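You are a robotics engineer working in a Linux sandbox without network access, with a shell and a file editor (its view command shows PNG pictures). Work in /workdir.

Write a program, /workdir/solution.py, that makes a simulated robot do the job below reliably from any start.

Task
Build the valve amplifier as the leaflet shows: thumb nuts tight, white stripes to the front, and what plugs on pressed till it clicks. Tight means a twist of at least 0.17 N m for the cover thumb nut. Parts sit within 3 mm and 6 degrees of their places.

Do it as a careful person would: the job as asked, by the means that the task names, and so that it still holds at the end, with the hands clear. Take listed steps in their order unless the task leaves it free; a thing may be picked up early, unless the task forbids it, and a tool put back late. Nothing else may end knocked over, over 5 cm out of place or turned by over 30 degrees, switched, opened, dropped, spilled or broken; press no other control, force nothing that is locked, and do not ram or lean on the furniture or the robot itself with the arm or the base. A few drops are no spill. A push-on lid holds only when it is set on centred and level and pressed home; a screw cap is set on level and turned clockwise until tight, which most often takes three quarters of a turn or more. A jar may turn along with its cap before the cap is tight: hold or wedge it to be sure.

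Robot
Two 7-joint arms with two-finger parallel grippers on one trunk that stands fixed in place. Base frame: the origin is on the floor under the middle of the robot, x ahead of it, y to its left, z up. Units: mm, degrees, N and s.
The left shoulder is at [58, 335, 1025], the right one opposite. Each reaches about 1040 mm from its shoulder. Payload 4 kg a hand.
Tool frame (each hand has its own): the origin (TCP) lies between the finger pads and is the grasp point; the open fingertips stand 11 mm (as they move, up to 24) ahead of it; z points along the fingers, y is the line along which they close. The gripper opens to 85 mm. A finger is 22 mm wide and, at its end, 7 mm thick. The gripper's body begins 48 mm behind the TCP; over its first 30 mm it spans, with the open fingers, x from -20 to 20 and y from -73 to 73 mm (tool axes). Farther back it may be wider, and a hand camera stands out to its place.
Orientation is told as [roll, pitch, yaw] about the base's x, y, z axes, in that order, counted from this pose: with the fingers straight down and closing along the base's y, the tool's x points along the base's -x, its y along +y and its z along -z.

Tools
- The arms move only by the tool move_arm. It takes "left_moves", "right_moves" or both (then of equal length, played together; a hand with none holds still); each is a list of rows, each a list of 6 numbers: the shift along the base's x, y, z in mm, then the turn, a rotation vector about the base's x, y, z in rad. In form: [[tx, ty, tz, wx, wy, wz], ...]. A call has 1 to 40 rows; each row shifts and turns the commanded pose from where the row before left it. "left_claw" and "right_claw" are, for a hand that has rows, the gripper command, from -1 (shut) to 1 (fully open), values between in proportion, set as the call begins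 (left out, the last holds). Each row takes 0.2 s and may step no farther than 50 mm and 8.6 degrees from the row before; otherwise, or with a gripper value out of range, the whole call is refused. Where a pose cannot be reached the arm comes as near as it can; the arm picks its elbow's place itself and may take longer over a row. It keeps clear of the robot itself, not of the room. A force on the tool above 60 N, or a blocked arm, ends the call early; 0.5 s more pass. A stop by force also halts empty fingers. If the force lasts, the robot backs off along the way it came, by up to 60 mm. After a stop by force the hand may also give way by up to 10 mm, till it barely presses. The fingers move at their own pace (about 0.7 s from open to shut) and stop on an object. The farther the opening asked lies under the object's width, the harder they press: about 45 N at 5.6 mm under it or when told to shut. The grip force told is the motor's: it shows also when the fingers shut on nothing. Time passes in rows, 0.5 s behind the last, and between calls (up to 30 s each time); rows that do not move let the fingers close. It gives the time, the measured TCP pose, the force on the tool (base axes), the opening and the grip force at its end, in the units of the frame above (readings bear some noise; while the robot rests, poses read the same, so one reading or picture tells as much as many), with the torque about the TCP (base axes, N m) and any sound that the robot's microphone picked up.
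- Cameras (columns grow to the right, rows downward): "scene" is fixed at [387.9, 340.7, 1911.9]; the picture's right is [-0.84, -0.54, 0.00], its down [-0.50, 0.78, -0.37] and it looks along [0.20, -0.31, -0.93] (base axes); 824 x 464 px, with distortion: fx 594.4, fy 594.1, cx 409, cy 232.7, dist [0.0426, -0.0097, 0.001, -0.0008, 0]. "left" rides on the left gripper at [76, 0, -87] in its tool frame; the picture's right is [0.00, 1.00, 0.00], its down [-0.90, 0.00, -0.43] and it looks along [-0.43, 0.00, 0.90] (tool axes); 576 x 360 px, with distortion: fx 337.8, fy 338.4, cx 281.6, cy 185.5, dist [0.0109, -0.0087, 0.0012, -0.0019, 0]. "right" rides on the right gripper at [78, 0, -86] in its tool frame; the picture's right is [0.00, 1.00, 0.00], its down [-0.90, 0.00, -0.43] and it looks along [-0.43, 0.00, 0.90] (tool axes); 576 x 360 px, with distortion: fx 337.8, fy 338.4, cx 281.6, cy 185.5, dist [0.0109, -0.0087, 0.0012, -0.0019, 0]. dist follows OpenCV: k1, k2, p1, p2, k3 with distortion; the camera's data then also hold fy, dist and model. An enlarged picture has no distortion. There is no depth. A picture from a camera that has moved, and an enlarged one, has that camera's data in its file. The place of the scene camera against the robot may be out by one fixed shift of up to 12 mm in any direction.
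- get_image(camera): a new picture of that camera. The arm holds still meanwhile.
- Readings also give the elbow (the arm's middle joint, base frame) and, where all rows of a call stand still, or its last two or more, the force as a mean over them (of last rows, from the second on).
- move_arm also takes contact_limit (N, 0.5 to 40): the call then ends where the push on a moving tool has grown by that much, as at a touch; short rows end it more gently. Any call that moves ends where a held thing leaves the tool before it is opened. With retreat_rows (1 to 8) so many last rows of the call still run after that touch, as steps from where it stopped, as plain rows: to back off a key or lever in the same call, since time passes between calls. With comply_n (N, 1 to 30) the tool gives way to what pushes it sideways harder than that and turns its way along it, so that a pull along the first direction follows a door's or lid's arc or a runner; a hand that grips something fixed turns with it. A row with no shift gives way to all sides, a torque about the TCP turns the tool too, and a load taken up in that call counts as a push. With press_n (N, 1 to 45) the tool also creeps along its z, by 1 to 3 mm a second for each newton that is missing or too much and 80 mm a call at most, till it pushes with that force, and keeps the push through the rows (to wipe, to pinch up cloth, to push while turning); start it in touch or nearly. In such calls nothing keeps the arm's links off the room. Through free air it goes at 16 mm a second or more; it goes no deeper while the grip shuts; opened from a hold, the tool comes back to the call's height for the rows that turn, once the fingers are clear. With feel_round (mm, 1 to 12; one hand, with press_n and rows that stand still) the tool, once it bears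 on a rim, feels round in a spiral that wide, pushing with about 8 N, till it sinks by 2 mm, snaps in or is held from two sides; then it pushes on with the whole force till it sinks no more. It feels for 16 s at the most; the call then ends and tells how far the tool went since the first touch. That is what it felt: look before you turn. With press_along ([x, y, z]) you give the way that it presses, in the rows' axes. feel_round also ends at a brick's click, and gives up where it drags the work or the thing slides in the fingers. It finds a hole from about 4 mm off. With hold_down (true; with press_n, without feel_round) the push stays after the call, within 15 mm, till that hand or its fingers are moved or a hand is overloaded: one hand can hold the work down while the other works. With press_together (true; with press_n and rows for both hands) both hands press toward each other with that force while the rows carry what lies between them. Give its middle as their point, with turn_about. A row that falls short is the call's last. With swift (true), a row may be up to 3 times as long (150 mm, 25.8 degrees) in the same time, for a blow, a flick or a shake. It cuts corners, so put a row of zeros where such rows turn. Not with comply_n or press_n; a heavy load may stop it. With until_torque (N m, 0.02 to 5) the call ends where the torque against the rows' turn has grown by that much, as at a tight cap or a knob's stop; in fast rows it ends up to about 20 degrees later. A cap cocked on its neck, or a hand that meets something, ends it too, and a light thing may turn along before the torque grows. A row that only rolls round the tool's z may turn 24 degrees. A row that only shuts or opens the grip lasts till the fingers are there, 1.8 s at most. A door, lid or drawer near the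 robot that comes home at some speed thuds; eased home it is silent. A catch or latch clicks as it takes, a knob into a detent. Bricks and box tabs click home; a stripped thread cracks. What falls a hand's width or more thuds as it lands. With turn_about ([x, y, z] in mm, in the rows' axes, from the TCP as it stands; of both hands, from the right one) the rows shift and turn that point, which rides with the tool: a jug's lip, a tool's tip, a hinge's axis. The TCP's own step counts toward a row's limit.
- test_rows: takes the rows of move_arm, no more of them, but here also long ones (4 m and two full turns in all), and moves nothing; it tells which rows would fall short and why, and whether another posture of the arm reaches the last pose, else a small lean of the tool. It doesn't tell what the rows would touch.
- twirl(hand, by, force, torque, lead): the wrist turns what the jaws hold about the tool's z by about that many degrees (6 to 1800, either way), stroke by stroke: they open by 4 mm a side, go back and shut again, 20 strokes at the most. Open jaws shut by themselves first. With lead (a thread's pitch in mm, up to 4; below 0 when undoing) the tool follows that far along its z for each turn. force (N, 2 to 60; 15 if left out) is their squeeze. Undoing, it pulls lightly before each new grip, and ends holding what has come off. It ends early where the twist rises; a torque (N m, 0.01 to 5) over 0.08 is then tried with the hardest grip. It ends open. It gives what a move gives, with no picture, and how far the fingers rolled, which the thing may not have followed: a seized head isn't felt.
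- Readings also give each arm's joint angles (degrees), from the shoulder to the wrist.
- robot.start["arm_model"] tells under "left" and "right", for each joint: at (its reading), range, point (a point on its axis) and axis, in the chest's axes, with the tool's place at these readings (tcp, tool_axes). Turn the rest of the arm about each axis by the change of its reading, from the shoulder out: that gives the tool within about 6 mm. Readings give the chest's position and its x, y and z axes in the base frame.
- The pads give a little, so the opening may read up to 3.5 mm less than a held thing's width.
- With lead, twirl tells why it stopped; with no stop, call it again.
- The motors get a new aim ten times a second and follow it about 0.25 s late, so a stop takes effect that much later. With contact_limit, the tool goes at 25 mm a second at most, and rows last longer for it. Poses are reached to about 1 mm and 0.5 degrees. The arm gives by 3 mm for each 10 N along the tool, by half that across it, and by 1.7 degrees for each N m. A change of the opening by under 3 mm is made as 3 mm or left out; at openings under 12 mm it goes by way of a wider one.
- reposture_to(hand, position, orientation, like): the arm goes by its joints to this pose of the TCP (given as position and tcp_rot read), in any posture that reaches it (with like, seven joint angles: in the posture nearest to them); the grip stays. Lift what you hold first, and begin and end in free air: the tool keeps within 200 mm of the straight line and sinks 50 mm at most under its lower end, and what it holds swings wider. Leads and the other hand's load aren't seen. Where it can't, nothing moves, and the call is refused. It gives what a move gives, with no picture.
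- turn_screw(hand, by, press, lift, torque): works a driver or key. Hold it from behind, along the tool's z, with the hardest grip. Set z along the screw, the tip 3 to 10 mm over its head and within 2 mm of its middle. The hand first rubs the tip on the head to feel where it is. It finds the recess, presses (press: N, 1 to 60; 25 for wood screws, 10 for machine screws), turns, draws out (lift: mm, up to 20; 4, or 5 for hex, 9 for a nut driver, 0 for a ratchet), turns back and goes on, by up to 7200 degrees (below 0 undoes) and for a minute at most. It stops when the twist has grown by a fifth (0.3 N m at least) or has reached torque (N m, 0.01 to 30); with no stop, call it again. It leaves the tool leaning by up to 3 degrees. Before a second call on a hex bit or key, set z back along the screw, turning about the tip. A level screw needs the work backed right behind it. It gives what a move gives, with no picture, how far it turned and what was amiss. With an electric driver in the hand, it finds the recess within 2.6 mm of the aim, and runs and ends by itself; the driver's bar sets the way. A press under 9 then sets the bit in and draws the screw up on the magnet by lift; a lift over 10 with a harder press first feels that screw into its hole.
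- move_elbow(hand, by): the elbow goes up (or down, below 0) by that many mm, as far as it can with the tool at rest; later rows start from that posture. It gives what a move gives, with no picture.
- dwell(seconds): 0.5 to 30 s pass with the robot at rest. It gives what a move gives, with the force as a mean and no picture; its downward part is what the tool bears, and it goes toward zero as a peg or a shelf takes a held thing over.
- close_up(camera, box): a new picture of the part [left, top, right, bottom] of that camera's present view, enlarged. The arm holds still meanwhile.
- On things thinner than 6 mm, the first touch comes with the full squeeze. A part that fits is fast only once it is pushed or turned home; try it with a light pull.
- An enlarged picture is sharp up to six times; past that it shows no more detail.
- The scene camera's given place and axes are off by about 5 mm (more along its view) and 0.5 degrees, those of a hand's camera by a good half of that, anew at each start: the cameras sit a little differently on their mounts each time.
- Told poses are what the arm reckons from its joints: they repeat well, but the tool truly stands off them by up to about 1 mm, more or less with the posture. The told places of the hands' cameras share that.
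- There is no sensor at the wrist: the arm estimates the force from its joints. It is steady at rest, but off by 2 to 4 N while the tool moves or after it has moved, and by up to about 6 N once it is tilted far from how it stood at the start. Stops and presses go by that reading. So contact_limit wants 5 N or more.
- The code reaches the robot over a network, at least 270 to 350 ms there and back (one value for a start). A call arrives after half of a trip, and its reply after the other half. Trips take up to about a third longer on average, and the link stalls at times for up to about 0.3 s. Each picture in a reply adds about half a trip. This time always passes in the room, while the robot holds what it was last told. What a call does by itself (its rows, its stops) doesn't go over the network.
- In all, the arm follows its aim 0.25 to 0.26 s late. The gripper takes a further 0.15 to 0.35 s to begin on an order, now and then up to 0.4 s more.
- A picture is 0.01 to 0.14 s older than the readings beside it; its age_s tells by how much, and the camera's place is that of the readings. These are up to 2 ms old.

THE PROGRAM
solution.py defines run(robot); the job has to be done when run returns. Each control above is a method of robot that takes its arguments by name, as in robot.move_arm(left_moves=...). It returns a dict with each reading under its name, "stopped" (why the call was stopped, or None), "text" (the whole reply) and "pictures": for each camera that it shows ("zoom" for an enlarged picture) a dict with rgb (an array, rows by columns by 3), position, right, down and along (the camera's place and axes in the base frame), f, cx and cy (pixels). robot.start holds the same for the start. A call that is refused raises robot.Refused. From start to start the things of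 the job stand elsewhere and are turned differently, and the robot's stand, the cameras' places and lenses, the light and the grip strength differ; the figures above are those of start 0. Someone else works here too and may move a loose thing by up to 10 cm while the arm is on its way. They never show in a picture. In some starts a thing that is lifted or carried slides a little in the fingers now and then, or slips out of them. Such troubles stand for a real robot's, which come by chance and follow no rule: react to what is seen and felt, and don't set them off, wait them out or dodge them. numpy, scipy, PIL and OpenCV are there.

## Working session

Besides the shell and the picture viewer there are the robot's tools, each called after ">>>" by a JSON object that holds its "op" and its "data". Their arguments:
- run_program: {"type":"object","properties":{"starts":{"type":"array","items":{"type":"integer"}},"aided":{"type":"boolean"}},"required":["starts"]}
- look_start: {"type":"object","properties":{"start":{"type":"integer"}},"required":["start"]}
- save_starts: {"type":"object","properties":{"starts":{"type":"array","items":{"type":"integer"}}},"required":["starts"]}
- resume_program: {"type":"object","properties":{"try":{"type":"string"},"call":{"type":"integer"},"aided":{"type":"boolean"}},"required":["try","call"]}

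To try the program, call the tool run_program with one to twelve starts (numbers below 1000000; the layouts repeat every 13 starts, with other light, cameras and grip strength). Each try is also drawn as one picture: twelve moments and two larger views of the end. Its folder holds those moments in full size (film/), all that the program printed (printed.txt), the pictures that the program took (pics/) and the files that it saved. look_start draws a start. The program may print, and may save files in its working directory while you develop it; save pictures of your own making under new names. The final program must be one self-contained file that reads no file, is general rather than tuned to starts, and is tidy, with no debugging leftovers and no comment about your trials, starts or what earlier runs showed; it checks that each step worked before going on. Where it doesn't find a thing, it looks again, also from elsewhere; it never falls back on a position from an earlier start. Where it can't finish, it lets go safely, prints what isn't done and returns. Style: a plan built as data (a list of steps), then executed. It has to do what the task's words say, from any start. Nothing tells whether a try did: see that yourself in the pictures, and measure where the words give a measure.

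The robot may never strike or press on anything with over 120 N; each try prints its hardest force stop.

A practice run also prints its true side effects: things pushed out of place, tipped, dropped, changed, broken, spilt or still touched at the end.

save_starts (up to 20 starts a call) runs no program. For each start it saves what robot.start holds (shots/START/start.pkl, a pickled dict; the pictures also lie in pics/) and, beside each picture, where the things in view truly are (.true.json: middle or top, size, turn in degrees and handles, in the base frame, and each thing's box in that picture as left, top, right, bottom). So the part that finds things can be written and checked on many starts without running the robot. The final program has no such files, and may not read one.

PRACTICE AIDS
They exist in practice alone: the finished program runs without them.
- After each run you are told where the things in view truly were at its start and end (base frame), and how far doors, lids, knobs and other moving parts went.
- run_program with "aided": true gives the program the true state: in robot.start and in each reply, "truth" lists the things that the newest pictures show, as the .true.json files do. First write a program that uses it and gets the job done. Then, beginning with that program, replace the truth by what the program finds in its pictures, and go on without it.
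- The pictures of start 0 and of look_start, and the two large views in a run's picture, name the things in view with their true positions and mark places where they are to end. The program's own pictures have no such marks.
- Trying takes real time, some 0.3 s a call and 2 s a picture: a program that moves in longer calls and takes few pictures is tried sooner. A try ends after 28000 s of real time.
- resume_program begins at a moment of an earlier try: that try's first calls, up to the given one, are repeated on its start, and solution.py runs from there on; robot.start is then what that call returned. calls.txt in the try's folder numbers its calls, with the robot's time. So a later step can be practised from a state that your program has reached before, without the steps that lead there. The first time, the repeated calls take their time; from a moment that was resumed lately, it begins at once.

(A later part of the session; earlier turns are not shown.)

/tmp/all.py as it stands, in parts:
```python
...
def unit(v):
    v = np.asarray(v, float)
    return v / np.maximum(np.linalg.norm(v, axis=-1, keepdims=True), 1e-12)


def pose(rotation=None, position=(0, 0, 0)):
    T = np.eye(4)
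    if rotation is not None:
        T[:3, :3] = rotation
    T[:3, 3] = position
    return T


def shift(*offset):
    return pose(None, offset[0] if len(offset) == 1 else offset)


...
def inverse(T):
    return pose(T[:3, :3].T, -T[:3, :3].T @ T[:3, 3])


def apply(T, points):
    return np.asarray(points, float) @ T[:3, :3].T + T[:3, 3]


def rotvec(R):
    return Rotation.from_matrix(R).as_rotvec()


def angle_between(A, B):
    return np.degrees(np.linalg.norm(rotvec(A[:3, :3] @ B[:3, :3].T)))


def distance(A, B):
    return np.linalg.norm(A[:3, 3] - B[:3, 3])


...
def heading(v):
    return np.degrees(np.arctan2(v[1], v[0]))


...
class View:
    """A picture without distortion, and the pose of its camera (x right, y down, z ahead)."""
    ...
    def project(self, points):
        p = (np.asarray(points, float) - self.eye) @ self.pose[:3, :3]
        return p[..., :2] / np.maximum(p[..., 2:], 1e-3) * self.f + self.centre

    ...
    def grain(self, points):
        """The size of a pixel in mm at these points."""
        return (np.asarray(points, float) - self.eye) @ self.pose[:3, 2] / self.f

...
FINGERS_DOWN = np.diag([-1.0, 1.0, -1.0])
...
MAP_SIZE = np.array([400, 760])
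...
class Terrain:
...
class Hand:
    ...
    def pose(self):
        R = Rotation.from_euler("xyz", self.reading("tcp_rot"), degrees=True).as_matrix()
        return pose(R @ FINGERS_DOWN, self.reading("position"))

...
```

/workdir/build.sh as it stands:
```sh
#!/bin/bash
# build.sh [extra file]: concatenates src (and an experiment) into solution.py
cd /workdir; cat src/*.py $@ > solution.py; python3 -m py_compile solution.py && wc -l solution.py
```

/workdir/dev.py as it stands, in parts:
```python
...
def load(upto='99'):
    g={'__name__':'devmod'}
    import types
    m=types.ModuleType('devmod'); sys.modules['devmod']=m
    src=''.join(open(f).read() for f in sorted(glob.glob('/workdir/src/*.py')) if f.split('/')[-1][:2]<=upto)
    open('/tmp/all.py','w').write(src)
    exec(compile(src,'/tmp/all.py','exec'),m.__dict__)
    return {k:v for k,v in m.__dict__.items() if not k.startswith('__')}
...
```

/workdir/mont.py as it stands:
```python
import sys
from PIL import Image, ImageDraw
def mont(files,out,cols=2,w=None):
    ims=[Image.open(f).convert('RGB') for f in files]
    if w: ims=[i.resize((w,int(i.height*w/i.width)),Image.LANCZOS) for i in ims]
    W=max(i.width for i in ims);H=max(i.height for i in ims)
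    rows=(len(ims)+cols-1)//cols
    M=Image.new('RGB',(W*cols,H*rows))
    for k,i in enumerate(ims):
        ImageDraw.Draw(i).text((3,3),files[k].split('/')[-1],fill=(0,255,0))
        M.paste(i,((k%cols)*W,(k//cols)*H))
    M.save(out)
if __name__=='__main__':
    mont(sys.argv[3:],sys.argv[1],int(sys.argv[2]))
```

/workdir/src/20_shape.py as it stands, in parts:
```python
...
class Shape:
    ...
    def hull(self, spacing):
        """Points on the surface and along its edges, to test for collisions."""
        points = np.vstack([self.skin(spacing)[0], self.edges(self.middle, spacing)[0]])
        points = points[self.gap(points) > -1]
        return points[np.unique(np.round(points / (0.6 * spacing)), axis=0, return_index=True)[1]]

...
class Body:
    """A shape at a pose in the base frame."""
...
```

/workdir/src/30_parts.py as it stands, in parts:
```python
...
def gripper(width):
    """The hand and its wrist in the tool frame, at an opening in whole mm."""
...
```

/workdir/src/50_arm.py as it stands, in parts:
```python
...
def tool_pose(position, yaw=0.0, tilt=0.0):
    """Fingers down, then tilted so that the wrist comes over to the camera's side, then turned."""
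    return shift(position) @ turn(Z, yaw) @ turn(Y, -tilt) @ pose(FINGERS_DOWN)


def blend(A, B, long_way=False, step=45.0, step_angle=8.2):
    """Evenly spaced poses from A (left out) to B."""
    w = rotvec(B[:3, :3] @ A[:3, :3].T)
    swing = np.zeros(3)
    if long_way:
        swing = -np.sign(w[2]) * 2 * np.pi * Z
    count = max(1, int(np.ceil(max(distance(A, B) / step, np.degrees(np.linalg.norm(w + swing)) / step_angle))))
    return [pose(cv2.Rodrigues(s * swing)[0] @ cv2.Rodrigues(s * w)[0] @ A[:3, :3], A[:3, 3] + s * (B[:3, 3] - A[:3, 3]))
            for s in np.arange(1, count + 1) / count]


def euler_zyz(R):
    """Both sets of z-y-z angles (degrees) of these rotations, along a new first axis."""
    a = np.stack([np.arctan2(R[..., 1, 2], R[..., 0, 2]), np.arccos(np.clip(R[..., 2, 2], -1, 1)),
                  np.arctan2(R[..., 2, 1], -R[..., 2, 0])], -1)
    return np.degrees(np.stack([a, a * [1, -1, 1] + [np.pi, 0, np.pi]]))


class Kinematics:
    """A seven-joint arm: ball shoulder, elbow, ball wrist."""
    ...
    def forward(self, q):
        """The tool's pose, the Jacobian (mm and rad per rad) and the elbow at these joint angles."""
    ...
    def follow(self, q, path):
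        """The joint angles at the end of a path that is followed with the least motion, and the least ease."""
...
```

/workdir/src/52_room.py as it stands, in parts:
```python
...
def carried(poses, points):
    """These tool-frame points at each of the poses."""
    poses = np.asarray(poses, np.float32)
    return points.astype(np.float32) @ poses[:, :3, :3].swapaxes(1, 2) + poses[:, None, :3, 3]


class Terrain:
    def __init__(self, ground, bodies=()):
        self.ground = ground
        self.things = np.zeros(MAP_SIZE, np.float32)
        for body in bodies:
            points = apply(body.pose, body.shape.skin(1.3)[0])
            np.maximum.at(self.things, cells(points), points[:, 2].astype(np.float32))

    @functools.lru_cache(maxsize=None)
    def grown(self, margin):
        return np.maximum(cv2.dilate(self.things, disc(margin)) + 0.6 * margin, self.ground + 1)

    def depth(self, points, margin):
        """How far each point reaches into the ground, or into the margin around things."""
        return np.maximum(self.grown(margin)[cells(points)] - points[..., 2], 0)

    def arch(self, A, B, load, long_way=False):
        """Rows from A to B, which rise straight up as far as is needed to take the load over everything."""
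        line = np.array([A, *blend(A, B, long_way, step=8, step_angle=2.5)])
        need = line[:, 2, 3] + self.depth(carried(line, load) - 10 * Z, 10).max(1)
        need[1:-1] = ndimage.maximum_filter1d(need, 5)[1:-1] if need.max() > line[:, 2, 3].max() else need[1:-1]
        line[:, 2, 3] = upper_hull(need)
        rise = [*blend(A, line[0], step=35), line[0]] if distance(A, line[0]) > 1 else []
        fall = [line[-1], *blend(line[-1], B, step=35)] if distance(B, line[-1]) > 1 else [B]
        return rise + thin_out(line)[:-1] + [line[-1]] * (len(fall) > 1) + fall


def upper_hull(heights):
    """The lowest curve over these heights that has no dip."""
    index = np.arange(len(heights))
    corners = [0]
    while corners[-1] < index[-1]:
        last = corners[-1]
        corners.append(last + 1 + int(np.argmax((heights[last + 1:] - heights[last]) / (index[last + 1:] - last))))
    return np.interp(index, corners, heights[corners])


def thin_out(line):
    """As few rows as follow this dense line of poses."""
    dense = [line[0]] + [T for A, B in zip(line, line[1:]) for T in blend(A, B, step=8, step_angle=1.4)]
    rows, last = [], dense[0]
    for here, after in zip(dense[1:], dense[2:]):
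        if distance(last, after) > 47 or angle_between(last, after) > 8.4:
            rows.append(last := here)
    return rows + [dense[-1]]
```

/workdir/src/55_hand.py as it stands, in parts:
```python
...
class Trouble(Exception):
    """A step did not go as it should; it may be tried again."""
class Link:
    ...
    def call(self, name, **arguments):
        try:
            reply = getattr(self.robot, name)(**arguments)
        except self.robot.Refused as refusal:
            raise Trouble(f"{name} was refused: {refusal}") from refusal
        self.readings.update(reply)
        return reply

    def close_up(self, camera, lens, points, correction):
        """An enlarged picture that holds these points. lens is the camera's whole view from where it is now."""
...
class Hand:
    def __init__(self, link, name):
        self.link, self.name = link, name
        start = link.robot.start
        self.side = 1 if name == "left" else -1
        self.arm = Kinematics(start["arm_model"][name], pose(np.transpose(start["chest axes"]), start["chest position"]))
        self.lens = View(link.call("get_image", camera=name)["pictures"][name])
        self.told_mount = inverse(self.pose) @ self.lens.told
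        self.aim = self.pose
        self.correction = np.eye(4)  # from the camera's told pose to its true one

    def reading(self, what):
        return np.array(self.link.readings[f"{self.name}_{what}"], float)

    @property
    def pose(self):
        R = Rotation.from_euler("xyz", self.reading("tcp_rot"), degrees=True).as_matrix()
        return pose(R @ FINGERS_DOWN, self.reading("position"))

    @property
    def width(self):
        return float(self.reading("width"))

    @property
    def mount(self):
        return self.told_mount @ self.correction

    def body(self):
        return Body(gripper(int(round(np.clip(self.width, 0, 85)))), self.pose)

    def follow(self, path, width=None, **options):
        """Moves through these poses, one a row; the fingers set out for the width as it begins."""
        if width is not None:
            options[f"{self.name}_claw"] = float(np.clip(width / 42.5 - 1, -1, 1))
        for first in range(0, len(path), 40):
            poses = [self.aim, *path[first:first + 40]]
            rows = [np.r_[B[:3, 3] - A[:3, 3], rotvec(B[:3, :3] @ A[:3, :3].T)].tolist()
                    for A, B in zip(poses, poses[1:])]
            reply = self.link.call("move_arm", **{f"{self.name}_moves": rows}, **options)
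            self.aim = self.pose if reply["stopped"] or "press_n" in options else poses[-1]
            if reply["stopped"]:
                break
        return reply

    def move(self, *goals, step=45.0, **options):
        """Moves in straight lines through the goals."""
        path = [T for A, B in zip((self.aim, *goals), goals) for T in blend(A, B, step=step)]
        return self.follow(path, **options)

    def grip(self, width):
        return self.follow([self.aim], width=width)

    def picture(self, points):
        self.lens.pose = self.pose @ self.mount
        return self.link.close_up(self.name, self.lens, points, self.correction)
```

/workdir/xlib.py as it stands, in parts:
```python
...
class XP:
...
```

View /workdir/view/m.png

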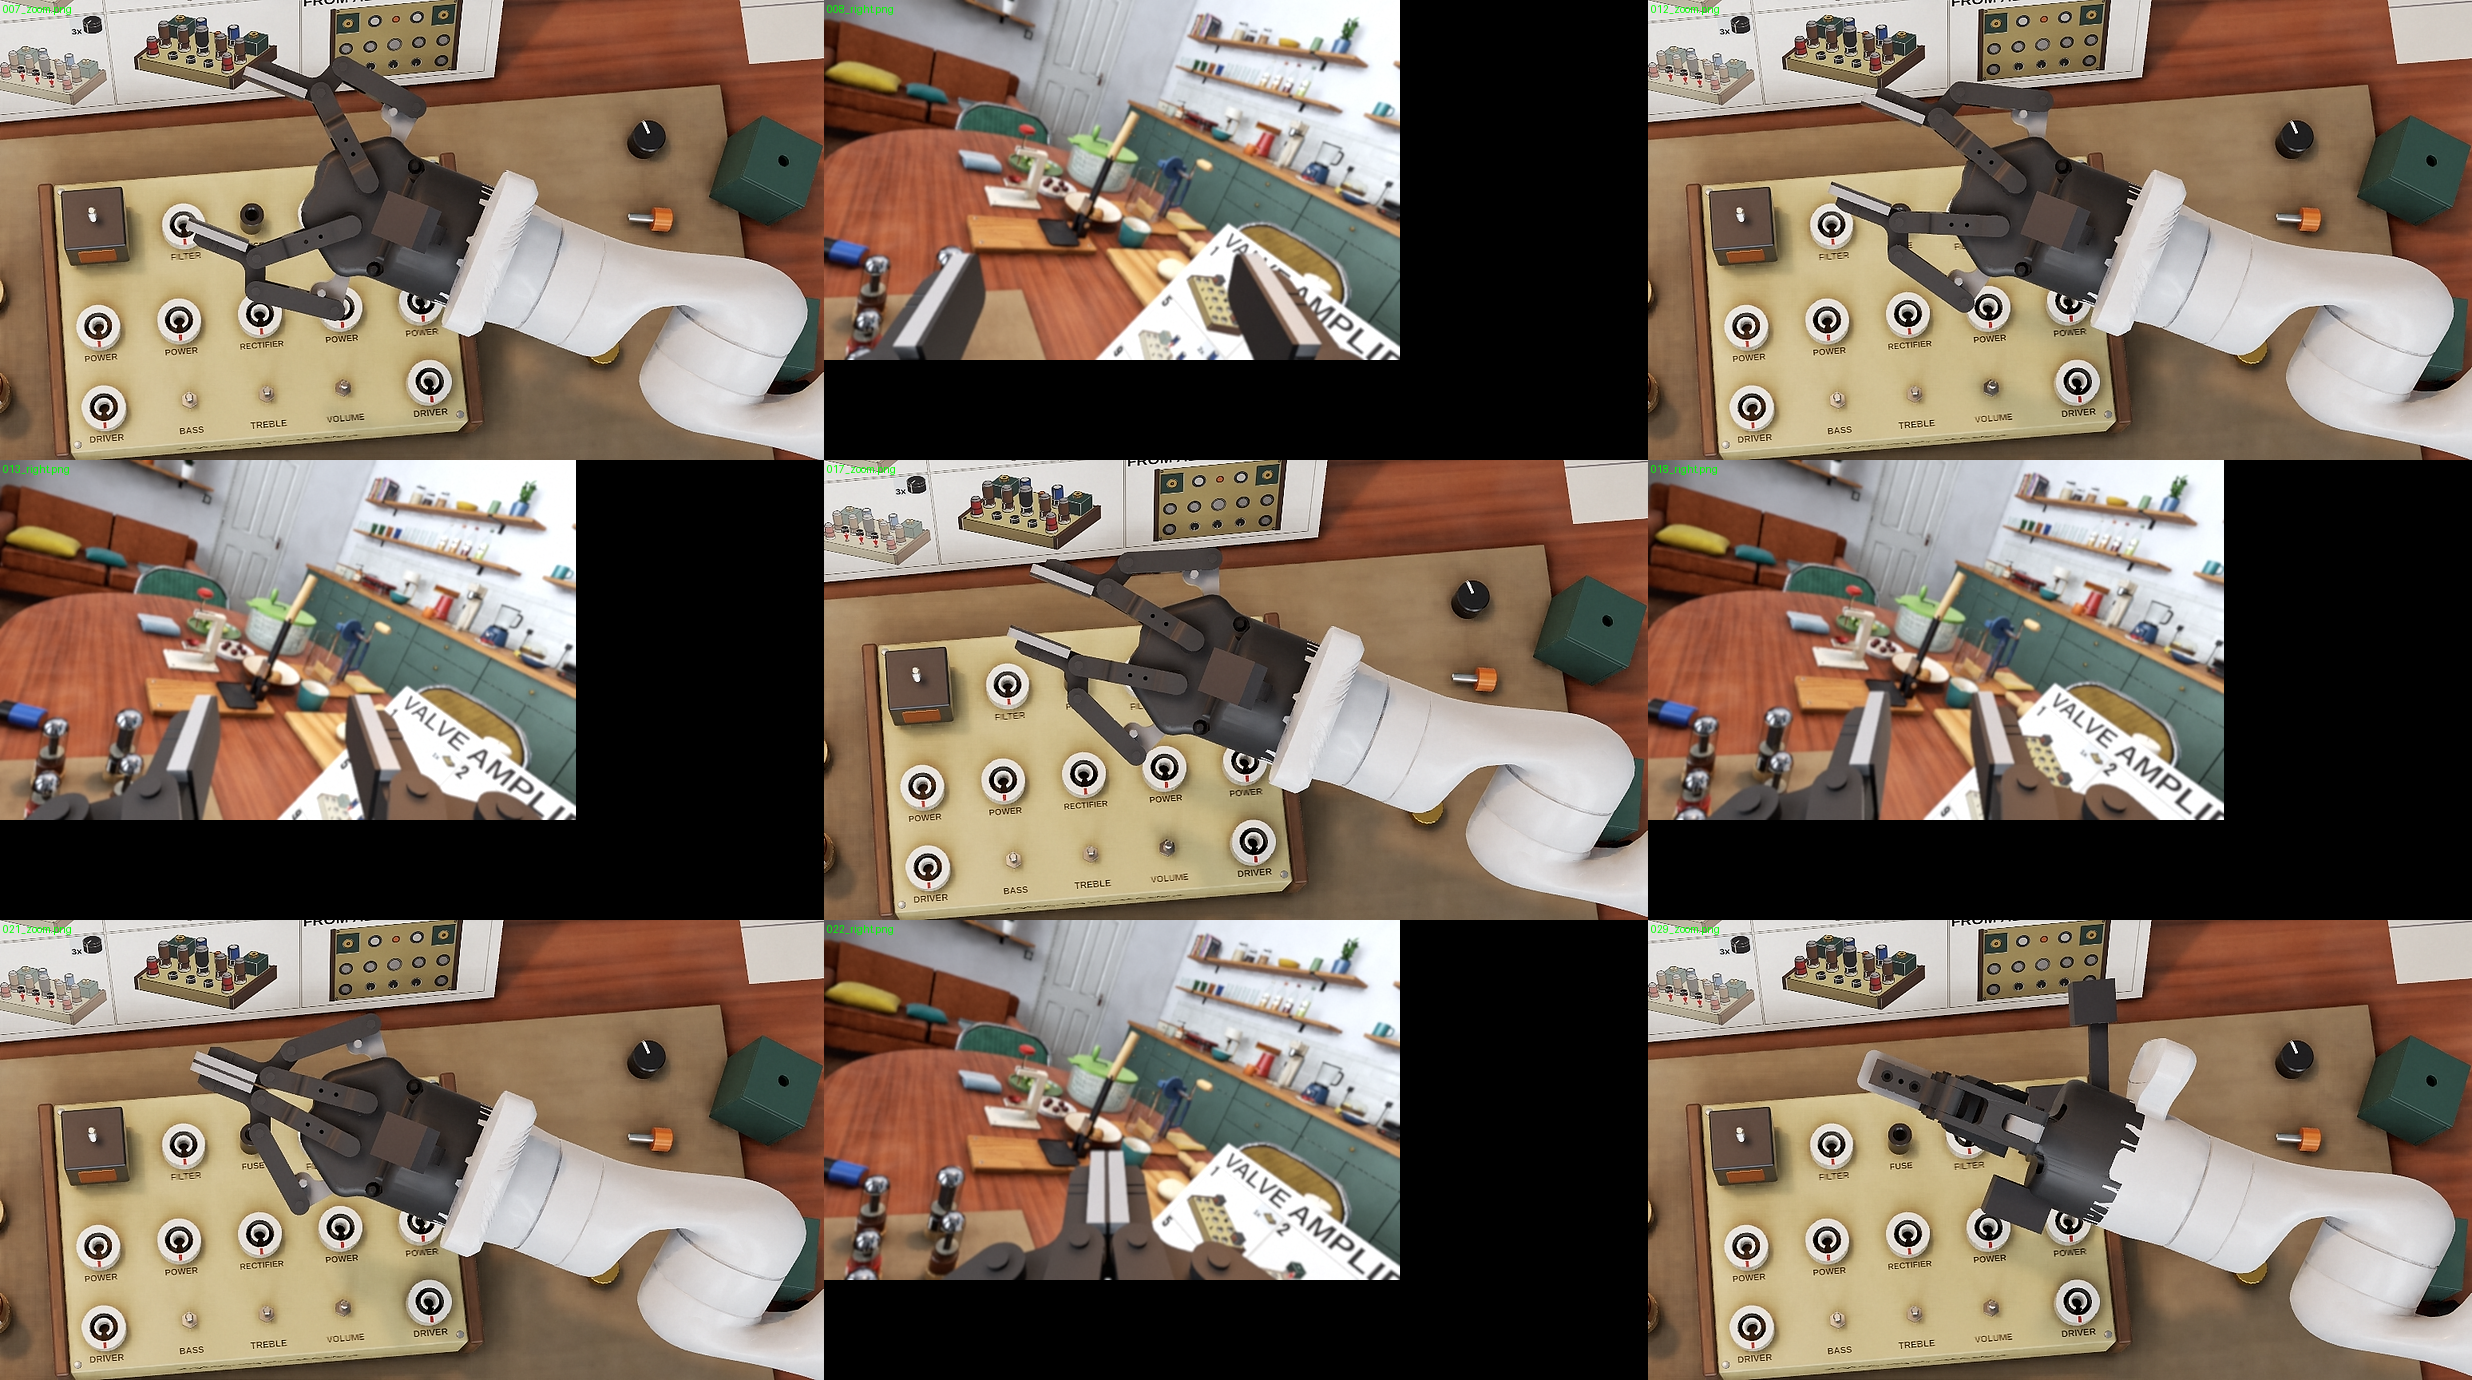

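```bash
cd /workdir; python3 - <<'E'
import re
s=open('src/50_arm.py').read()
a=s.index('def blend'); b=s.index('def euler_zyz')
s=s[:a]+'''def swing(a, b):
    """The rotation vector of the shortest turn from one direction to another."""
    axis = np.cross(a, b)
    return unit(axis) * np.arctan2(np.linalg.norm(axis), a @ b)


def blend(A, B, long_way=False, step=45.0, step_angle=8.2):
    """Evenly spaced poses from A (left out) to B: the z axis swings over while the tool rolls about it."""
    over = swing(A[:3, 2], B[:3, 2])
    roll = np.radians(heading((cv2.Rodrigues(over)[0] @ A[:3, :3]).T @ B[:3, 0]))
    roll -= np.copysign(2 * np.pi, roll) * long_way
    degrees = np.degrees(np.hypot(np.linalg.norm(over), roll))
    count = max(1, int(np.ceil(max(distance(A, B) / step, degrees / step_angle))))
    return [pose(cv2.Rodrigues(s * over)[0] @ A[:3, :3] @ cv2.Rodrigues(s * roll * Z)[0],
                 A[:3, 3] + s * (B[:3, 3] - A[:3, 3])) for s in np.arange(1, count + 1) / count]


'''+s[b:]
open('src/50_arm.py','w').write(s)
E
cat > t8.py <<'E'
from dev import *
G=load(); globals().update(G)
np.set_printoptions(linewidth=200,suppress=True,precision=1)
def vant(mount,target,yaw,tilt,dist,row=120):
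    T=tool_pose((0,0,0),yaw,tilt); c=T@mount
    ray=c[:3,:3]@unit([0,(row-185)/338,1])
    T[:3,3]=np.asarray(target)-dist*ray-c[:3,3]; return T
for S in range(13):
    s=pickle.load(open(f'shots/{S}/start.pkl','rb'))
    for n,side in (('left',1),('right',-1)):
        K=Kinematics(s['arm_model'][n],pose(np.transpose(s['chest axes']),s['chest position']))
        q=np.array(s[n+'_joint angles']); T=K.forward(q)[0]
        mount=inverse(T)@View(s['pictures'][n]).told
        out=[]
        for tg,yaw,tilt,d in (((660,side*230,761),0,18,480),((690,side*230,761),180,-20,500),((670,side*40,811),-side*90,-10,330)):
            B=vant(mount,tg,yaw,tilt,d)
            r=[K.follow(q,blend(T,B,l)) for l in (0,1)]
            k=0 if r[0][1]>2 else 1
            q=r[k][0]; T=B; out.append(f"{k} e{r[k][1]:.0f} {q.round(0).astype(int)}")
            if S==0: print('   ',B[:3,3],(B@mount)[:3,3])
        print(S,n,np.array(s[n+'_joint angles']).round(0).astype(int),*out)
E
python3 t8.py
```

```text
    [ 500.   232.3 1106.2] [ 401.3  231.4 1165.3]
    [ 601.7  227.6 1151.4] [ 643.   228.6 1258.8]
    [ 671.9    7.2 1041.4] [ 671.    66.5 1139.9]
0 left [ -21   24   23   79   -9   79 -136] 1 e-347 [  81   25   97   93  -31   73 -522] 1 e-341 [  40   21   43   69  -14   75 -360] 1 e-90 [  29   62    5    0    6  117 -177]
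    [ 502.2 -228.8 1106.9] [ 401.  -228.9 1165.1]
    [ 599.5 -231.3 1150.6] [ 643.5 -231.2 1258.8]
    [ 669.1   -4.7 1041. ] [ 669.2  -66.8 1139.9]
0 right [-51  29 -85  84  29  93 148] 0 e30 [-40  24 -82  89  36  74 136] 1 e41 [ -9  22 -35  68  20  76 -24] 1 e-90 [ 28  62 -53   5  61 115 186]
1 left [  4  20 -34  83  11  80 143] 0 e18 [-10   8 -31  90  11  66 157] 0 e26 [ 11  19  -3  68   6  74 -14] 1 e-90 [ 28  60 -31   6  40 114 187]
1 right [-12  16 -46  78  11  92 146] 0 e21 [-21  10 -44  90  15  66 154] 1 e29 [  4  19 -13  68  10  74 -17] 1 e-90 [ 28  61 -39   6  47 114 187]
2 left [  2  31 -34  73  17  81 145] 0 e19 [-14   9 -35  90  12  66 156] 0 e27 [  8  19  -7  68   7  74 -15] 1 e-90 [ 28  61 -34   5  42 115 187]
2 right [-20  31 -57  83  26  80 142] 0 e28 [-34  15 -64  90  23  69 147] 1 e36 [ -3  20 -25  68  15  75 -20] 1 e-90 [ 28  62 -46   4  55 115 187]
3 left [  8  14 -21  80   5  88 152] 0 e15 [  1   8 -18  90   9  66 160] 0 e23 [ 18  18   8  69   1  73 -11] 1 e-90 [ 28  60 -23   5  32 114 188]
3 right [-23  32 -63  81  28  84 141] 0 e31 [-37  17 -71  89  27  70 144] 1 e38 [ -5  21 -28  68  17  75 -22] 1 e-90 [ 28  61 -49   6  57 115 186]
4 left [-27  24 -74  82  23  90 135] 0 e32 [-40  20 -76  90  30  71 141] 0 e41 [ -6  21 -31  68  18  76 -23] 1 e-90 [ 27  61 -51   6  58 115 186]
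4 right [-39  32 -76  90  32  82 142] 0 e34 [-40  22 -80  89  34  73 137] 1 e41 [ -8  21 -34  68  19  76 -23] 1 e-90 [ 28  62 -52   4  60 115 187]
5 left [-11  30 -48  78  22  81 144] 0 e23 [-27  12 -53  90  18  67 152] 0 e31 [  1  19 -19  68  12  74 -19] 1 e-90 [ 28  61 -43   6  50 115 187]
5 right [-45  19 -83  85  19  92 143] 0 e31 [-40  21 -77  90  32  72 139] 1 e41 [ -7  21 -32  68  19  76 -23] 1 e-90 [ 28  61 -51   5  59 115 186]
6 left [ -29   23   20   78   -8   80 -132] 1 e-373 [  64    8   56   93   -5   65 -548] 1 e-364 [  29   19   25   69   -6   74 -366] 1 e-90 [  29   60  -10    6   19  114 -171]
6 right [-31  30 -70  80  28  89 143] 0 e32 [-39  19 -76  90  30  71 141] 1 e41 [ -6  21 -31  67  18  76 -23] 1 e-90 [ 28  61 -51   6  58 115 186]
7 left [ -8  16 -43  79  11  89 145] 0 e20 [-19  10 -41  90  14  66 155] 0 e28 [  6  19 -11  68   9  74 -17] 1 e-90 [ 28  60 -37   7  45 114 186]
7 right [-15  14 -48  79  11  91 148] 0 e21 [-23  10 -46  90  15  66 154] 1 e29 [  4  19 -14  68  11  74 -18] 1 e-90 [ 27  61 -40   7  47 114 186]
8 left [-34  28 -85  86  28  91 130] 0 e31 [-42  26 -86  90  39  76 133] 0 e41 [-10  22 -38  67  22  76 -25] 1 e-90 [ 27  62 -55   5  63 115 186]
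8 right [-22  33 -62  82  29  82 140] 0 e31 [-37  17 -70  90  27  70 144] 1 e38 [ -5  21 -28  68  17  75 -22] 1 e-90 [ 28  61 -49   6  57 115 186]
9 left [-18  26 -48  82  19  81 150] 0 e23 [-26  11 -51  90  18  67 152] 0 e31 [  2  19 -17  68  12  74 -18] 1 e-90 [ 28  61 -42   6  50 115 187]
9 right [ -7  19 -44  87  14  79 142] 0 e20 [-19  10 -42  90  14  66 155] 1 e28 [  5  19 -12  68  10  74 -17] 1 e-90 [ 28  61 -38   5  46 115 187]
10 left [ 11  19 -27  70   8  93 144] 0 e16 [ -4   8 -23  91  10  65 159] 0 e24 [ 14  18   3  68   3  74 -12] 1 e-90 [ 28  61 -27   5  35 115 188]
10 right [-16  18 -53  84  14  85 143] 0 e23 [-27  12 -52  90  18  67 152] 1 e31 [  1  20 -18  68  12  75 -19] 1 e-90 [ 28  61 -42   7  50 114 186]
11 left [ -1  11 -27  83   5  87 154] 0 e16 [ -5   8 -25  90  10  66 159] 0 e24 [ 14  18   1  69   4  74 -13] 1 e-90 [ 28  60 -28   6  36 114 187]
11 right [-39  18 -76  87  18  88 143] 0 e31 [-38  19 -73  90  29  71 142] 1 e40 [ -6  21 -29  68  18  75 -22] 1 e-90 [ 28  61 -50   5  58 115 186]
12 left [ -41    5    7   95   -1   80 -132] 1 e18 [-11   8 -31  90  11  66 157] 0 e25 [ 11  18  -4  68   6  74 -14] 1 e-90 [ 28  60 -32   7  40 114 187]
12 right [-12  17 -48  82  12  86 144] 0 e22 [-22  10 -46  90  16  66 153] 1 e29 [  3  19 -14  68  10  74 -17] 1 e-90 [ 28  61 -39   5  48 115 187]
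```

```bash
cd /workdir; python3 - <<'E'
s=open('src/30_parts.py').read()
s=s.rstrip('\n')+'''


@functools.lru_cache(maxsize=None)
def gripper_points(width):
    """Points on the hand, closest together at its fingertips."""
    zones = ((5, -20, 50), (11, -125, -20), (24, -400, -125))
    hulls = [(gripper(width).hull(spacing), low, high) for spacing, low, high in zones]
    return np.vstack([points[(low < points[:, 2]) & (points[:, 2] <= high)] for points, low, high in hulls])
'''
open('src/30_parts.py','w').write(s)

s=open('src/52_room.py').read()
a=s.index('    def arch'); b=s.index('def upper_hull')
s=s[:a]+'''    def headroom(self, poses, load):
        """How far each pose has to rise to take the load well over everything."""
        return self.depth(carried(poses, load) - 8 * Z, 12).max(1)

    def arch(self, A, B, load, long_way=False):
        """Rows from A to B in an arch that takes the load over everything."""
        line = np.array([A, *blend(A, B, long_way, step=8, step_angle=2.5)])
        floor = line[:, 2, 3] + self.headroom(line, load)
        floor[1:-1] = np.maximum(floor[1:-1], ndimage.maximum_filter1d(floor * (floor > line[:, 2, 3]), 5)[1:-1])
        line[:, 2, 3] = upper_hull(floor)
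        corners = [[A, line[0]], line, [line[-1], B]]
        return [T for leg in corners if len(leg) > 2 or distance(*leg) > 1 or leg is line for T in thin_out(leg)]


'''+s[b:]
s=s.replace('''            rows.append(last := here)
    return rows + [dense[-1]]''','''            rows.append(last := here)
    return rows + [dense[-1]]''')
open('src/52_room.py','w').write(s)

s=open('src/55_hand.py').read()
a=s.index('    def body(self)')
s=s[:a]+'''    @property
    def joints(self):
        return self.reading("joint angles")

    def body(self):
        return Body(gripper(2 * round(np.clip(self.width, 0, 84) / 2)), self.pose)

    def follow(self, path, width=None, **options):
        """Moves through these poses, one a row; the fingers set out for the width as it begins."""
        if width is not None:
            options[f"{self.name}_claw"] = float(np.clip(width / 42.5 - 1, -1, 1))
        for first in range(0, len(path), 40):
            poses = [self.aim, *path[first:first + 40]]
            rows = [np.r_[B[:3, 3] - A[:3, 3], rotvec(B[:3, :3] @ A[:3, :3].T)].tolist()
                    for A, B in zip(poses, poses[1:])]
            reply = self.link.call("move_arm", **{f"{self.name}_moves": rows}, **options)
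            self.aim = self.pose if reply["stopped"] or "press_n" in options else poses[-1]
            if reply["stopped"]:
                break
        return reply

    def move(self, *goals, step=45.0, **options):
        """Moves in straight lines through the goals."""
        path = [T for A, B in zip((self.aim, *goals), goals) for T in blend(A, B, step=step)]
        return self.follow(path, **options)

    def grip(self, width):
        return self.follow([self.aim], width=width)

    def route(self, goal, terrain, load):
        """The rows to the goal, rolling whichever way the wrist can, with their ease and the last posture."""
        routes = []
        for long_way in (False, True):
            path = terrain.arch(self.aim, goal, load, long_way)
            joints, ease = self.arm.follow(self.joints, path)
            routes.append((path, ease, joints))
            if ease > 5:
                break
        return max(routes, key=lambda route: route[1])

    def travel(self, goal, terrain, load, width=None):
        """Goes through free air, by way of a change of posture if the goal asks for one."""
        path, ease, _ = self.route(goal, terrain, load)
        if ease < 1:
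            self.change_posture(goal, terrain, load)
            path = terrain.arch(self.aim, goal, load)
        stopped = self.follow(path, width)["stopped"]
        if stopped or distance(self.pose, goal) > 8 or angle_between(self.pose, goal) > 4:
            self.aim = self.pose
            raise Trouble(f"the {self.name} hand did not get through: {stopped or 'it fell short'}")

    def change_posture(self, goal, terrain, load):
        """Draws back, and takes the posture from which the goal is easiest to reach."""
        postures, ease = self.arm.postures([goal])
        if ease.max() < 1:
            raise Trouble(f"a pose is out of the {self.name} hand's reach")
        before, after = (pose(T[:3, :3], self.retreat + 230 * T[:3, 2]) for T in (self.aim, goal))
        if self.aim[0, 3] > 520 or self.aim[2, 3] < 1000:
            self.follow(terrain.arch(self.aim, before, load))
        like, _ = self.arm.follow(postures.reshape(-1, 7)[ease.argmax()], terrain.arch(goal, after, load))
        rotation = Rotation.from_matrix(after[:3, :3] @ FINGERS_DOWN).as_euler("xyz", degrees=True)
        self.link.call("reposture_to", hand=self.name, position=after[:3, 3].tolist(), orientation=rotation.tolist(),
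                       like=np.clip(like, *self.arm.limits.T).tolist())
        self.aim = self.pose

    def vantage(self, target, span, yaw, tilt):
        """The tool's pose from which the camera sees the target above the fingers, at this distance."""
        T = tool_pose((0, 0, 0), yaw, tilt)
        camera = T @ self.mount
        return shift(target - apply(camera, span * unit([0, -0.19, 1]))) @ T

    def picture(self, points):
        self.lens.pose = self.pose @ self.mount
        return self.link.close_up(self.name, self.lens, points, self.correction)
'''
s=s.replace('''        self.aim = self.pose
        self.correction''','''        self.aim = self.pose
        self.retreat = np.array([380, 380 * self.side, 1300])
        self.correction''')
open('src/55_hand.py','w').write(s)
E
cat > t8.py <<'E'
from dev import *
G=load(); globals().update(G)
np.set_printoptions(linewidth=200,suppress=True,precision=1)
def vant(mount,target,yaw,tilt,dist,row=120):
    T=tool_pose((0,0,0),yaw,tilt); c=T@mount
    ray=c[:3,:3]@unit([0,(row-185)/338,1])
    T[:3,3]=np.asarray(target)-dist*ray-c[:3,3]; return T
t=time.time(); print(len(gripper_points(40)),time.time()-t)
s=pickle.load(open(f'shots/1/start.pkl','rb'))
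for n,side in (('left',1),('right',-1)):
    K=Kinematics(s['arm_model'][n],pose(np.transpose(s['chest axes']),s['chest position']))
    q=np.array(s[n+'_joint angles']); T=K.forward(q)[0]
    mount=inverse(T)@View(s['pictures'][n]).told
    for tg,yaw,tilt,d in (((660,side*230,761),0,18,480),((690,side*230,761),180,-20,500),((670,side*40,811),-side*90,15,330)):
        B=vant(mount,tg,yaw,tilt,d); Q,E=K.postures([B]); print(n,yaw); print(E[:,0].round(0)); print(Q[0,0,4:11:2].round(0),Q[1,0,4:11:2].round(0))
E
python3 t8.py
```

```text
1604 0.16096043586730957
left 0
[[19. 27. 23. 16.  7. -2.  3. 14. 24. 34. 41. 35. 27. 19. 11.]
 [19. 27. 35. 32. 23. 12.  1.  1. 12. 23. 32. 35. 27. 19. 11.]]
[[  78.   24.   88.   91.  -28.   71. -168.]
 [  62.   10.   54.   91.   -6.   65.  172.]
 [ -28.   10.  -54.   91.   17.   67.  151.]
 [ -44.   24.  -88.   91.   37.   76.  133.]] [[  78.   24.   88.   91.  152.  -71.   12.]
 [  62.   10.   54.   91.  174.  -65.   -8.]
 [ -28.   10.  -54.   91. -163.  -67.  -29.]
 [ -44.   24.  -88.   91. -143.  -76.  -47.]]
left 180
[[16. 23. 29. 34. 38. 41. 43. 43. 42. 39. 35. 30. 24. 17. 10.]
 [16. 20. 16. 10.  4. -3.  1. -0. 11. 22. 31. 30. 24. 17. 10.]]
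[[ 50.  28.  66.  68. -29.  79.   9.]
 [ 31.  20.  27.  68.  -7.  74.  -6.]
 [ -3.  20. -27.  68.  16.  75. -22.]
 [-23.  28. -66.  68.  37.  82. -36.]] [[  50.   28.   66.   68.  151.  -79. -171.]
 [  31.   20.   27.   68.  173.  -74.  174.]
 [  -3.   20.  -27.   68. -164.  -75.  158.]
 [ -23.   28.  -66.   68. -143.  -82.  144.]]
left -90
[[ 3.  8. 12. 15. 19. 22. 24. 24. 24. 24. 24. 23. 21. 18. 14.]
 [ 3.  8. 12. 15. 19. 22. 21. 10. -2.  3. 14. 23. 21. 18. 14.]]
[[  25.   52.   42.   36.  -47.   98.  -94.]
 [  18.   49.   14.   36.  -26.   93. -101.]
 [   9.   49.  -14.   36.   -3.   91. -109.]
 [   2.   52.  -42.   36.   19.   92. -117.]] [[  25.   52.   42.   36.  133.  -98.   86.]
 [  18.   49.   14.   36.  154.  -93.   79.]
 [   9.   49.  -14.   36.  177.  -91.   71.]
 [   2.   52.  -42.   36. -161.  -92.   63.]]
right 0
[[11. 19. 27. 35. 41. 34. 24. 14.  3. -2.  7. 16. 23. 27. 19.]
 [11. 19. 27. 35. 32. 23. 12.  1.  1. 12. 23. 32. 35. 27. 19.]]
[[ -44.   24.  -88.   91.   37.   76.  133.]
 [ -28.   10.  -54.   91.   17.   67.  151.]
 [  61.   10.   54.   91.   -6.   65.  172.]
 [  77.   24.   88.   91.  -28.   71. -168.]] [[ -44.   24.  -88.   91. -143.  -76.  -47.]
 [ -28.   10.  -54.   91. -163.  -67.  -29.]
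 [  61.   10.   54.   91.  174.  -65.   -8.]
 [  77.   24.   88.   91.  152.  -71.   12.]]
right 180
[[10. 17. 24. 30. 35. 39. 42. 43. 43. 41. 38. 34. 29. 23. 16.]
 [10. 17. 24. 30. 31. 22. 11. -0.  1. -4.  4. 10. 16. 20. 16.]]
[[-23.  28. -66.  68.  37.  82. -36.]
 [ -3.  20. -27.  68.  16.  75. -22.]
 [ 31.  20.  27.  68.  -7.  74.  -6.]
 [ 50.  28.  66.  68. -29.  79.   9.]] [[ -23.   28.  -66.   68. -143.  -82.  144.]
 [  -3.   20.  -27.   68. -164.  -75.  158.]
 [  31.   20.   27.   68.  173.  -74.  174.]
 [  50.   28.   66.   68.  151.  -79. -171.]]
right 90
[[14. 18. 21. 23. 24. 24. 24. 24. 24. 22. 19. 15. 12.  8.  3.]
 [14. 18. 21. 23. 14.  3. -2. 10. 21. 22. 19. 15. 12.  8.  3.]]
[[   2.   52.  -42.   36.   19.   92. -117.]
 [  10.   49.  -14.   36.   -3.   91. -109.]
 [  18.   49.   14.   36.  -26.   93. -101.]
 [  25.   52.   42.   36.  -47.   98.  -94.]] [[   2.   52.  -42.   36. -161.  -92.   63.]
 [  10.   49.  -14.   36.  177.  -91.   71.]
 [  18.   49.   14.   36.  154.  -93.   79.]
 [  25.   52.   42.   36.  133.  -98.   86.]]
```

```bash
cd /workdir; cat > e6.py <<'E'
import os
def run(robot):
    x=XP(robot); D=[]; flat=Terrain(np.full(MAP_SIZE,900,np.float32))
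    def shot(tag,cam,box):
        r=x.link.call('close_up',camera=cam,box=[int(b) for b in box]); p=dict(r['pictures']['zoom']); p['png']=cv2.imencode('.png',p.pop('rgb'))[1]
        h=x.H.get(cam)
        D.append(dict(tag=tag,cam=cam,pic=p,pose=h.pose if h else None,width=h.width if h else None,truth=r.get('truth'),joints=h.joints if h else None)); return r.get('truth') or []
    def go(h,T,w=None):
        try: h.travel(T,flat,gripper_points(40),w); return True
        except Trouble as e: print('   trouble',e); return False
    def halves(tag,h):
        return shot(tag,h.name,[0,0,384,240])+shot(tag,h.name,[192,0,576,240])
    def around(h,P,r):
        h.lens.pose=h.pose@h.mount; px=h.lens.project(np.asarray(P,float)); hf=max(30,r/h.lens.grain(P)); m=np.clip(px,[hf*1.6,hf],[576-hf*1.6,360-hf]); return np.r_[m-[hf*1.6,hf],m+[hf*1.6,hf]]
    for n in ('left','right'):
        h=x.H[n]; go(h,h.vantage(np.array([660,h.side*230,761]),480,0,18),40); print(n,'A',x.link.readings['time'],h.joints)
    tr={}
    for n in ('left','right'):
        h=x.H[n]; s=h.side; tr[n]=halves('A',h); shot('finger',n,[170,200,400,344]); h.grip(70); shot('finger',n,[120,170,440,360]); h.grip(40)
        go(h,h.vantage(np.array([690,s*230,761]),500,180,-20)); tr[n]+=halves('B',h); shot('finger',n,[170,200,400,344]); print(n,'B',x.link.readings['time'],h.joints)
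    C=np.array([t['centre'] for t in tr['left']+tr['right'] if 'chassis' in t['name']][0])-[0,0,5]
    for n,o in (('left','right'),('right','left')):
        h=x.H[n]; s=h.side; go(x.H[o],tool_pose((400,-s*500,1080),180,-10))
        for P,d,yaw,tilt in ((C+[-30,s*30,0],270,180,-25),(C+[-20,s*40,0],260,-s*90,20),(C+[0,s*30,0],270,-s*25,15)):
            if go(h,h.vantage(P,d,yaw,tilt)): shot('chassis',n,[96,0,480,240])
        done=[]
        for t in tr[n]:
            P=np.array(t['centre'])
            if (t['tilt']>5 or 'knob' in t['name']) and P[1]*s>0 and all(np.linalg.norm(P-q)>5 for q in done):
                done.append(P)
                if go(h,h.vantage(P,290,-s*25,8)): shot('part',n,around(h,P,45))
        go(h,tool_pose((400,s*500,1080),180,-10)); print(n,'done',x.link.readings['time'],h.joints)
    shot('scene','scene',[0,0,824,464])
    pickle.dump(D,open('survey.pkl','wb'))
E
./build.sh xlib.py e6.py
```

```text
916 solution.py
```

>>> {"op": "run_program", "data": {"starts": [104,110], "aided": true}}

```text
start 104: the program ran to its end; ended at 87 s after 43 calls; force stops 0; side effects: none; picture: runs/015_start104/film.png
truly, at the start (base frame, mm): amplifier chassis middle [634.0, -67.0, 816.0], turned -92.0 degrees; transformer cover middle [790.0, -295.0, 785.0], turned -78.0 degrees; transformer cover middle [750.0, -380.0, 785.0], turned -120.0 degrees; rectifier valve middle [735.0, 285.0, 815.0], turned -65.0 degrees; power valve middle [575.0, 215.0, 808.0], turned -120.0 degrees; power valve middle [655.0, 285.0, 808.0], turned -80.0 degrees; power valve middle [655.0, 145.0, 808.0], turned -50.0 degrees; power valve middle [735.0, 215.0, 808.0], turned -105.0 degrees; driver valve middle [575.0, 145.0, 798.0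], turned -125.0 degrees; driver valve middle [655.0, 215.0, 798.0], turned -70.0 degrees; filter capacitor middle [735.0, 145.0, 799.0], turned -60.0 degrees; filter capacitor middle [575.0, 285.0, 799.0], turned -115.0 degrees; cover thumb nut middle [690.0, -285.0, 768.0], turned -90.0 degrees; cover thumb nut middle [656.0, -351.0, 768.0], turned 156.0 degrees; fuse carrier middle [815.0, -387.0, 770.0], turned 106.0 degrees; pointer knob middle [612.0, -262.0, 770.0], turned 79.0 degrees
truly, at the end (base frame, mm): amplifier chassis middle [634.0, -67.0, 816.0], turned -92.0 degrees; transformer cover middle [790.0, -295.0, 785.0], turned -78.0 degrees; transformer cover middle [750.0, -380.0, 785.0], turned -120.0 degrees; rectifier valve middle [735.0, 285.0, 815.0], turned -65.0 degrees; power valve middle [575.0, 215.0, 808.0], turned -120.0 degrees; power valve middle [655.0, 285.0, 808.0], turned -80.0 degrees; power valve middle [655.0, 145.0, 808.0], turned -50.0 degrees; power valve middle [735.0, 215.0, 808.0], turned -105.0 degrees; driver valve middle [575.0, 145.0, 798.0], turned -125.0 degrees; driver valve middle [655.0, 215.0, 798.0], turned -70.0 degrees; filter capacitor middle [735.0, 145.0, 799.0], turned -60.0 degrees; filter capacitor middle [575.0, 285.0, 799.0], turned -115.0 degrees; cover thumb nut middle [690.0, -285.0, 768.0], turned -90.0 degrees; cover thumb nut middle [656.0, -351.0, 768.0], turned 156.0 degrees; fuse carrier middle [815.0, -387.0, 770.0], turned 106.0 degrees; pointer knob middle [754.0, -452.0, 770.0], turned -112.0 degrees
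left A 3.5 [-11.5   8.4 -32.4  90.6  11.6  65.6 156.7]
right A 5.5 [-28.3  12.1 -54.7  90.1  18.7  67.1 150.7]
left B 17.4 [  9.7  18.6  -4.3  68.1   6.1  74.  -14. ]
right B 30.5 [  1.3  19.5 -17.6  67.7  12.1  74.5 -18.3]
left done 57.9 [-47.7   3.9 -16.7  97.4  -4.6  70.6  32.2]
   trouble a pose is out of the right hand's reach
right done 86.4 [-75.4   6.8 -49.5  96.4   0.8  70.1  26.3]

start 110: the program ran to its end; ended at 89 s after 51 calls; force stops 0; side effects: none; picture: runs/015_start110/film.png
truly, at the start (base frame, mm): amplifier chassis middle [700.0, -20.0, 816.0], turned -90.0 degrees; transformer cover middle [790.0, -245.0, 785.0], turned -78.0 degrees; transformer cover middle [810.0, -431.0, 783.0], turned 141.0 degrees; rectifier valve middle [735.0, 335.0, 815.0], turned -65.0 degrees; power valve middle [575.0, 265.0, 808.0], turned -120.0 degrees; power valve middle [655.0, 335.0, 808.0], turned -80.0 degrees; power valve middle [655.0, 195.0, 808.0], turned -50.0 degrees; power valve middle [759.0, 289.0, 776.0], turned 99.0 degrees; driver valve middle [575.0, 195.0, 798.0], turned -125.0 degrees; driver valve middle [655.0, 265.0, 798.0], turned -70.0 degrees; filter capacitor middle [711.0, 168.0, 776.0], turned -129.0 degrees; filter capacitor middle [621.0, 334.0, 776.0], turned -16.0 degrees; cover thumb nut middle [690.0, -235.0, 768.0], turned -90.0 degrees; cover thumb nut middle [690.0, -303.0, 768.0], turned -90.0 degrees; fuse carrier middle [576.0, -301.0, 770.0], turned -26.0 degrees; pointer knob middle [538.0, -64.0, 770.0], turned -87.0 degrees
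truly, at the end (base frame, mm): amplifier chassis middle [700.0, -20.0, 816.0], turned -90.0 degrees; transformer cover middle [790.0, -245.0, 785.0], turned -78.0 degrees; transformer cover middle [810.0, -431.0, 783.0], turned 141.0 degrees; rectifier valve middle [735.0, 335.0, 815.0], turned -65.0 degrees; power valve middle [575.0, 265.0, 808.0], turned -120.0 degrees; power valve middle [655.0, 335.0, 808.0], turned -80.0 degrees; power valve middle [655.0, 195.0, 808.0], turned -50.0 degrees; power valve middle [759.0, 289.0, 776.0], turned 99.0 degrees; driver valve middle [575.0, 195.0, 798.0], turned -125.0 degrees; driver valve middle [655.0, 265.0, 798.0], turned -70.0 degrees; filter capacitor middle [711.0, 168.0, 776.0], turned -129.0 degrees; filter capacitor middle [621.0, 334.0, 776.0], turned -16.0 degrees; cover thumb nut middle [690.0, -235.0, 768.0], turned -90.0 degrees; cover thumb nut middle [690.0, -303.0, 768.0], turned -90.0 degrees; fuse carrier middle [576.0, -301.0, 770.0], turned -26.0 degrees; pointer knob middle [538.0, -64.0, 770.0], turned -87.0 degrees
left A 3.0 [ -3.8   7.6 -23.   90.8   9.5  65.5 158.9]
right A 4.9 [-41.7  25.4 -85.8  90.2  38.3  75.  133.7]
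left B 15.8 [ 14.3  18.3   2.5  68.4   3.2  73.7 -12.5]
right B 28.2 [ -8.5  22.1 -35.3  67.   20.9  76.3 -24.6]
left done 55.9 [-18.    2.9  13.4  98.3  -6.1  70.5  33. ]
   trouble a pose is out of the right hand's reach
right done 88.5 [-76.6   6.9 -50.4  96.7   0.8  70.1  26.5]
```

```bash
cd /workdir; ls runs/015_start110/pics | grep zoom.png | wc -l; python3 mont.py view/m.png 4 $(ls runs/015_start110/pics/*zoom.png | head -16)
```

```text
26
```

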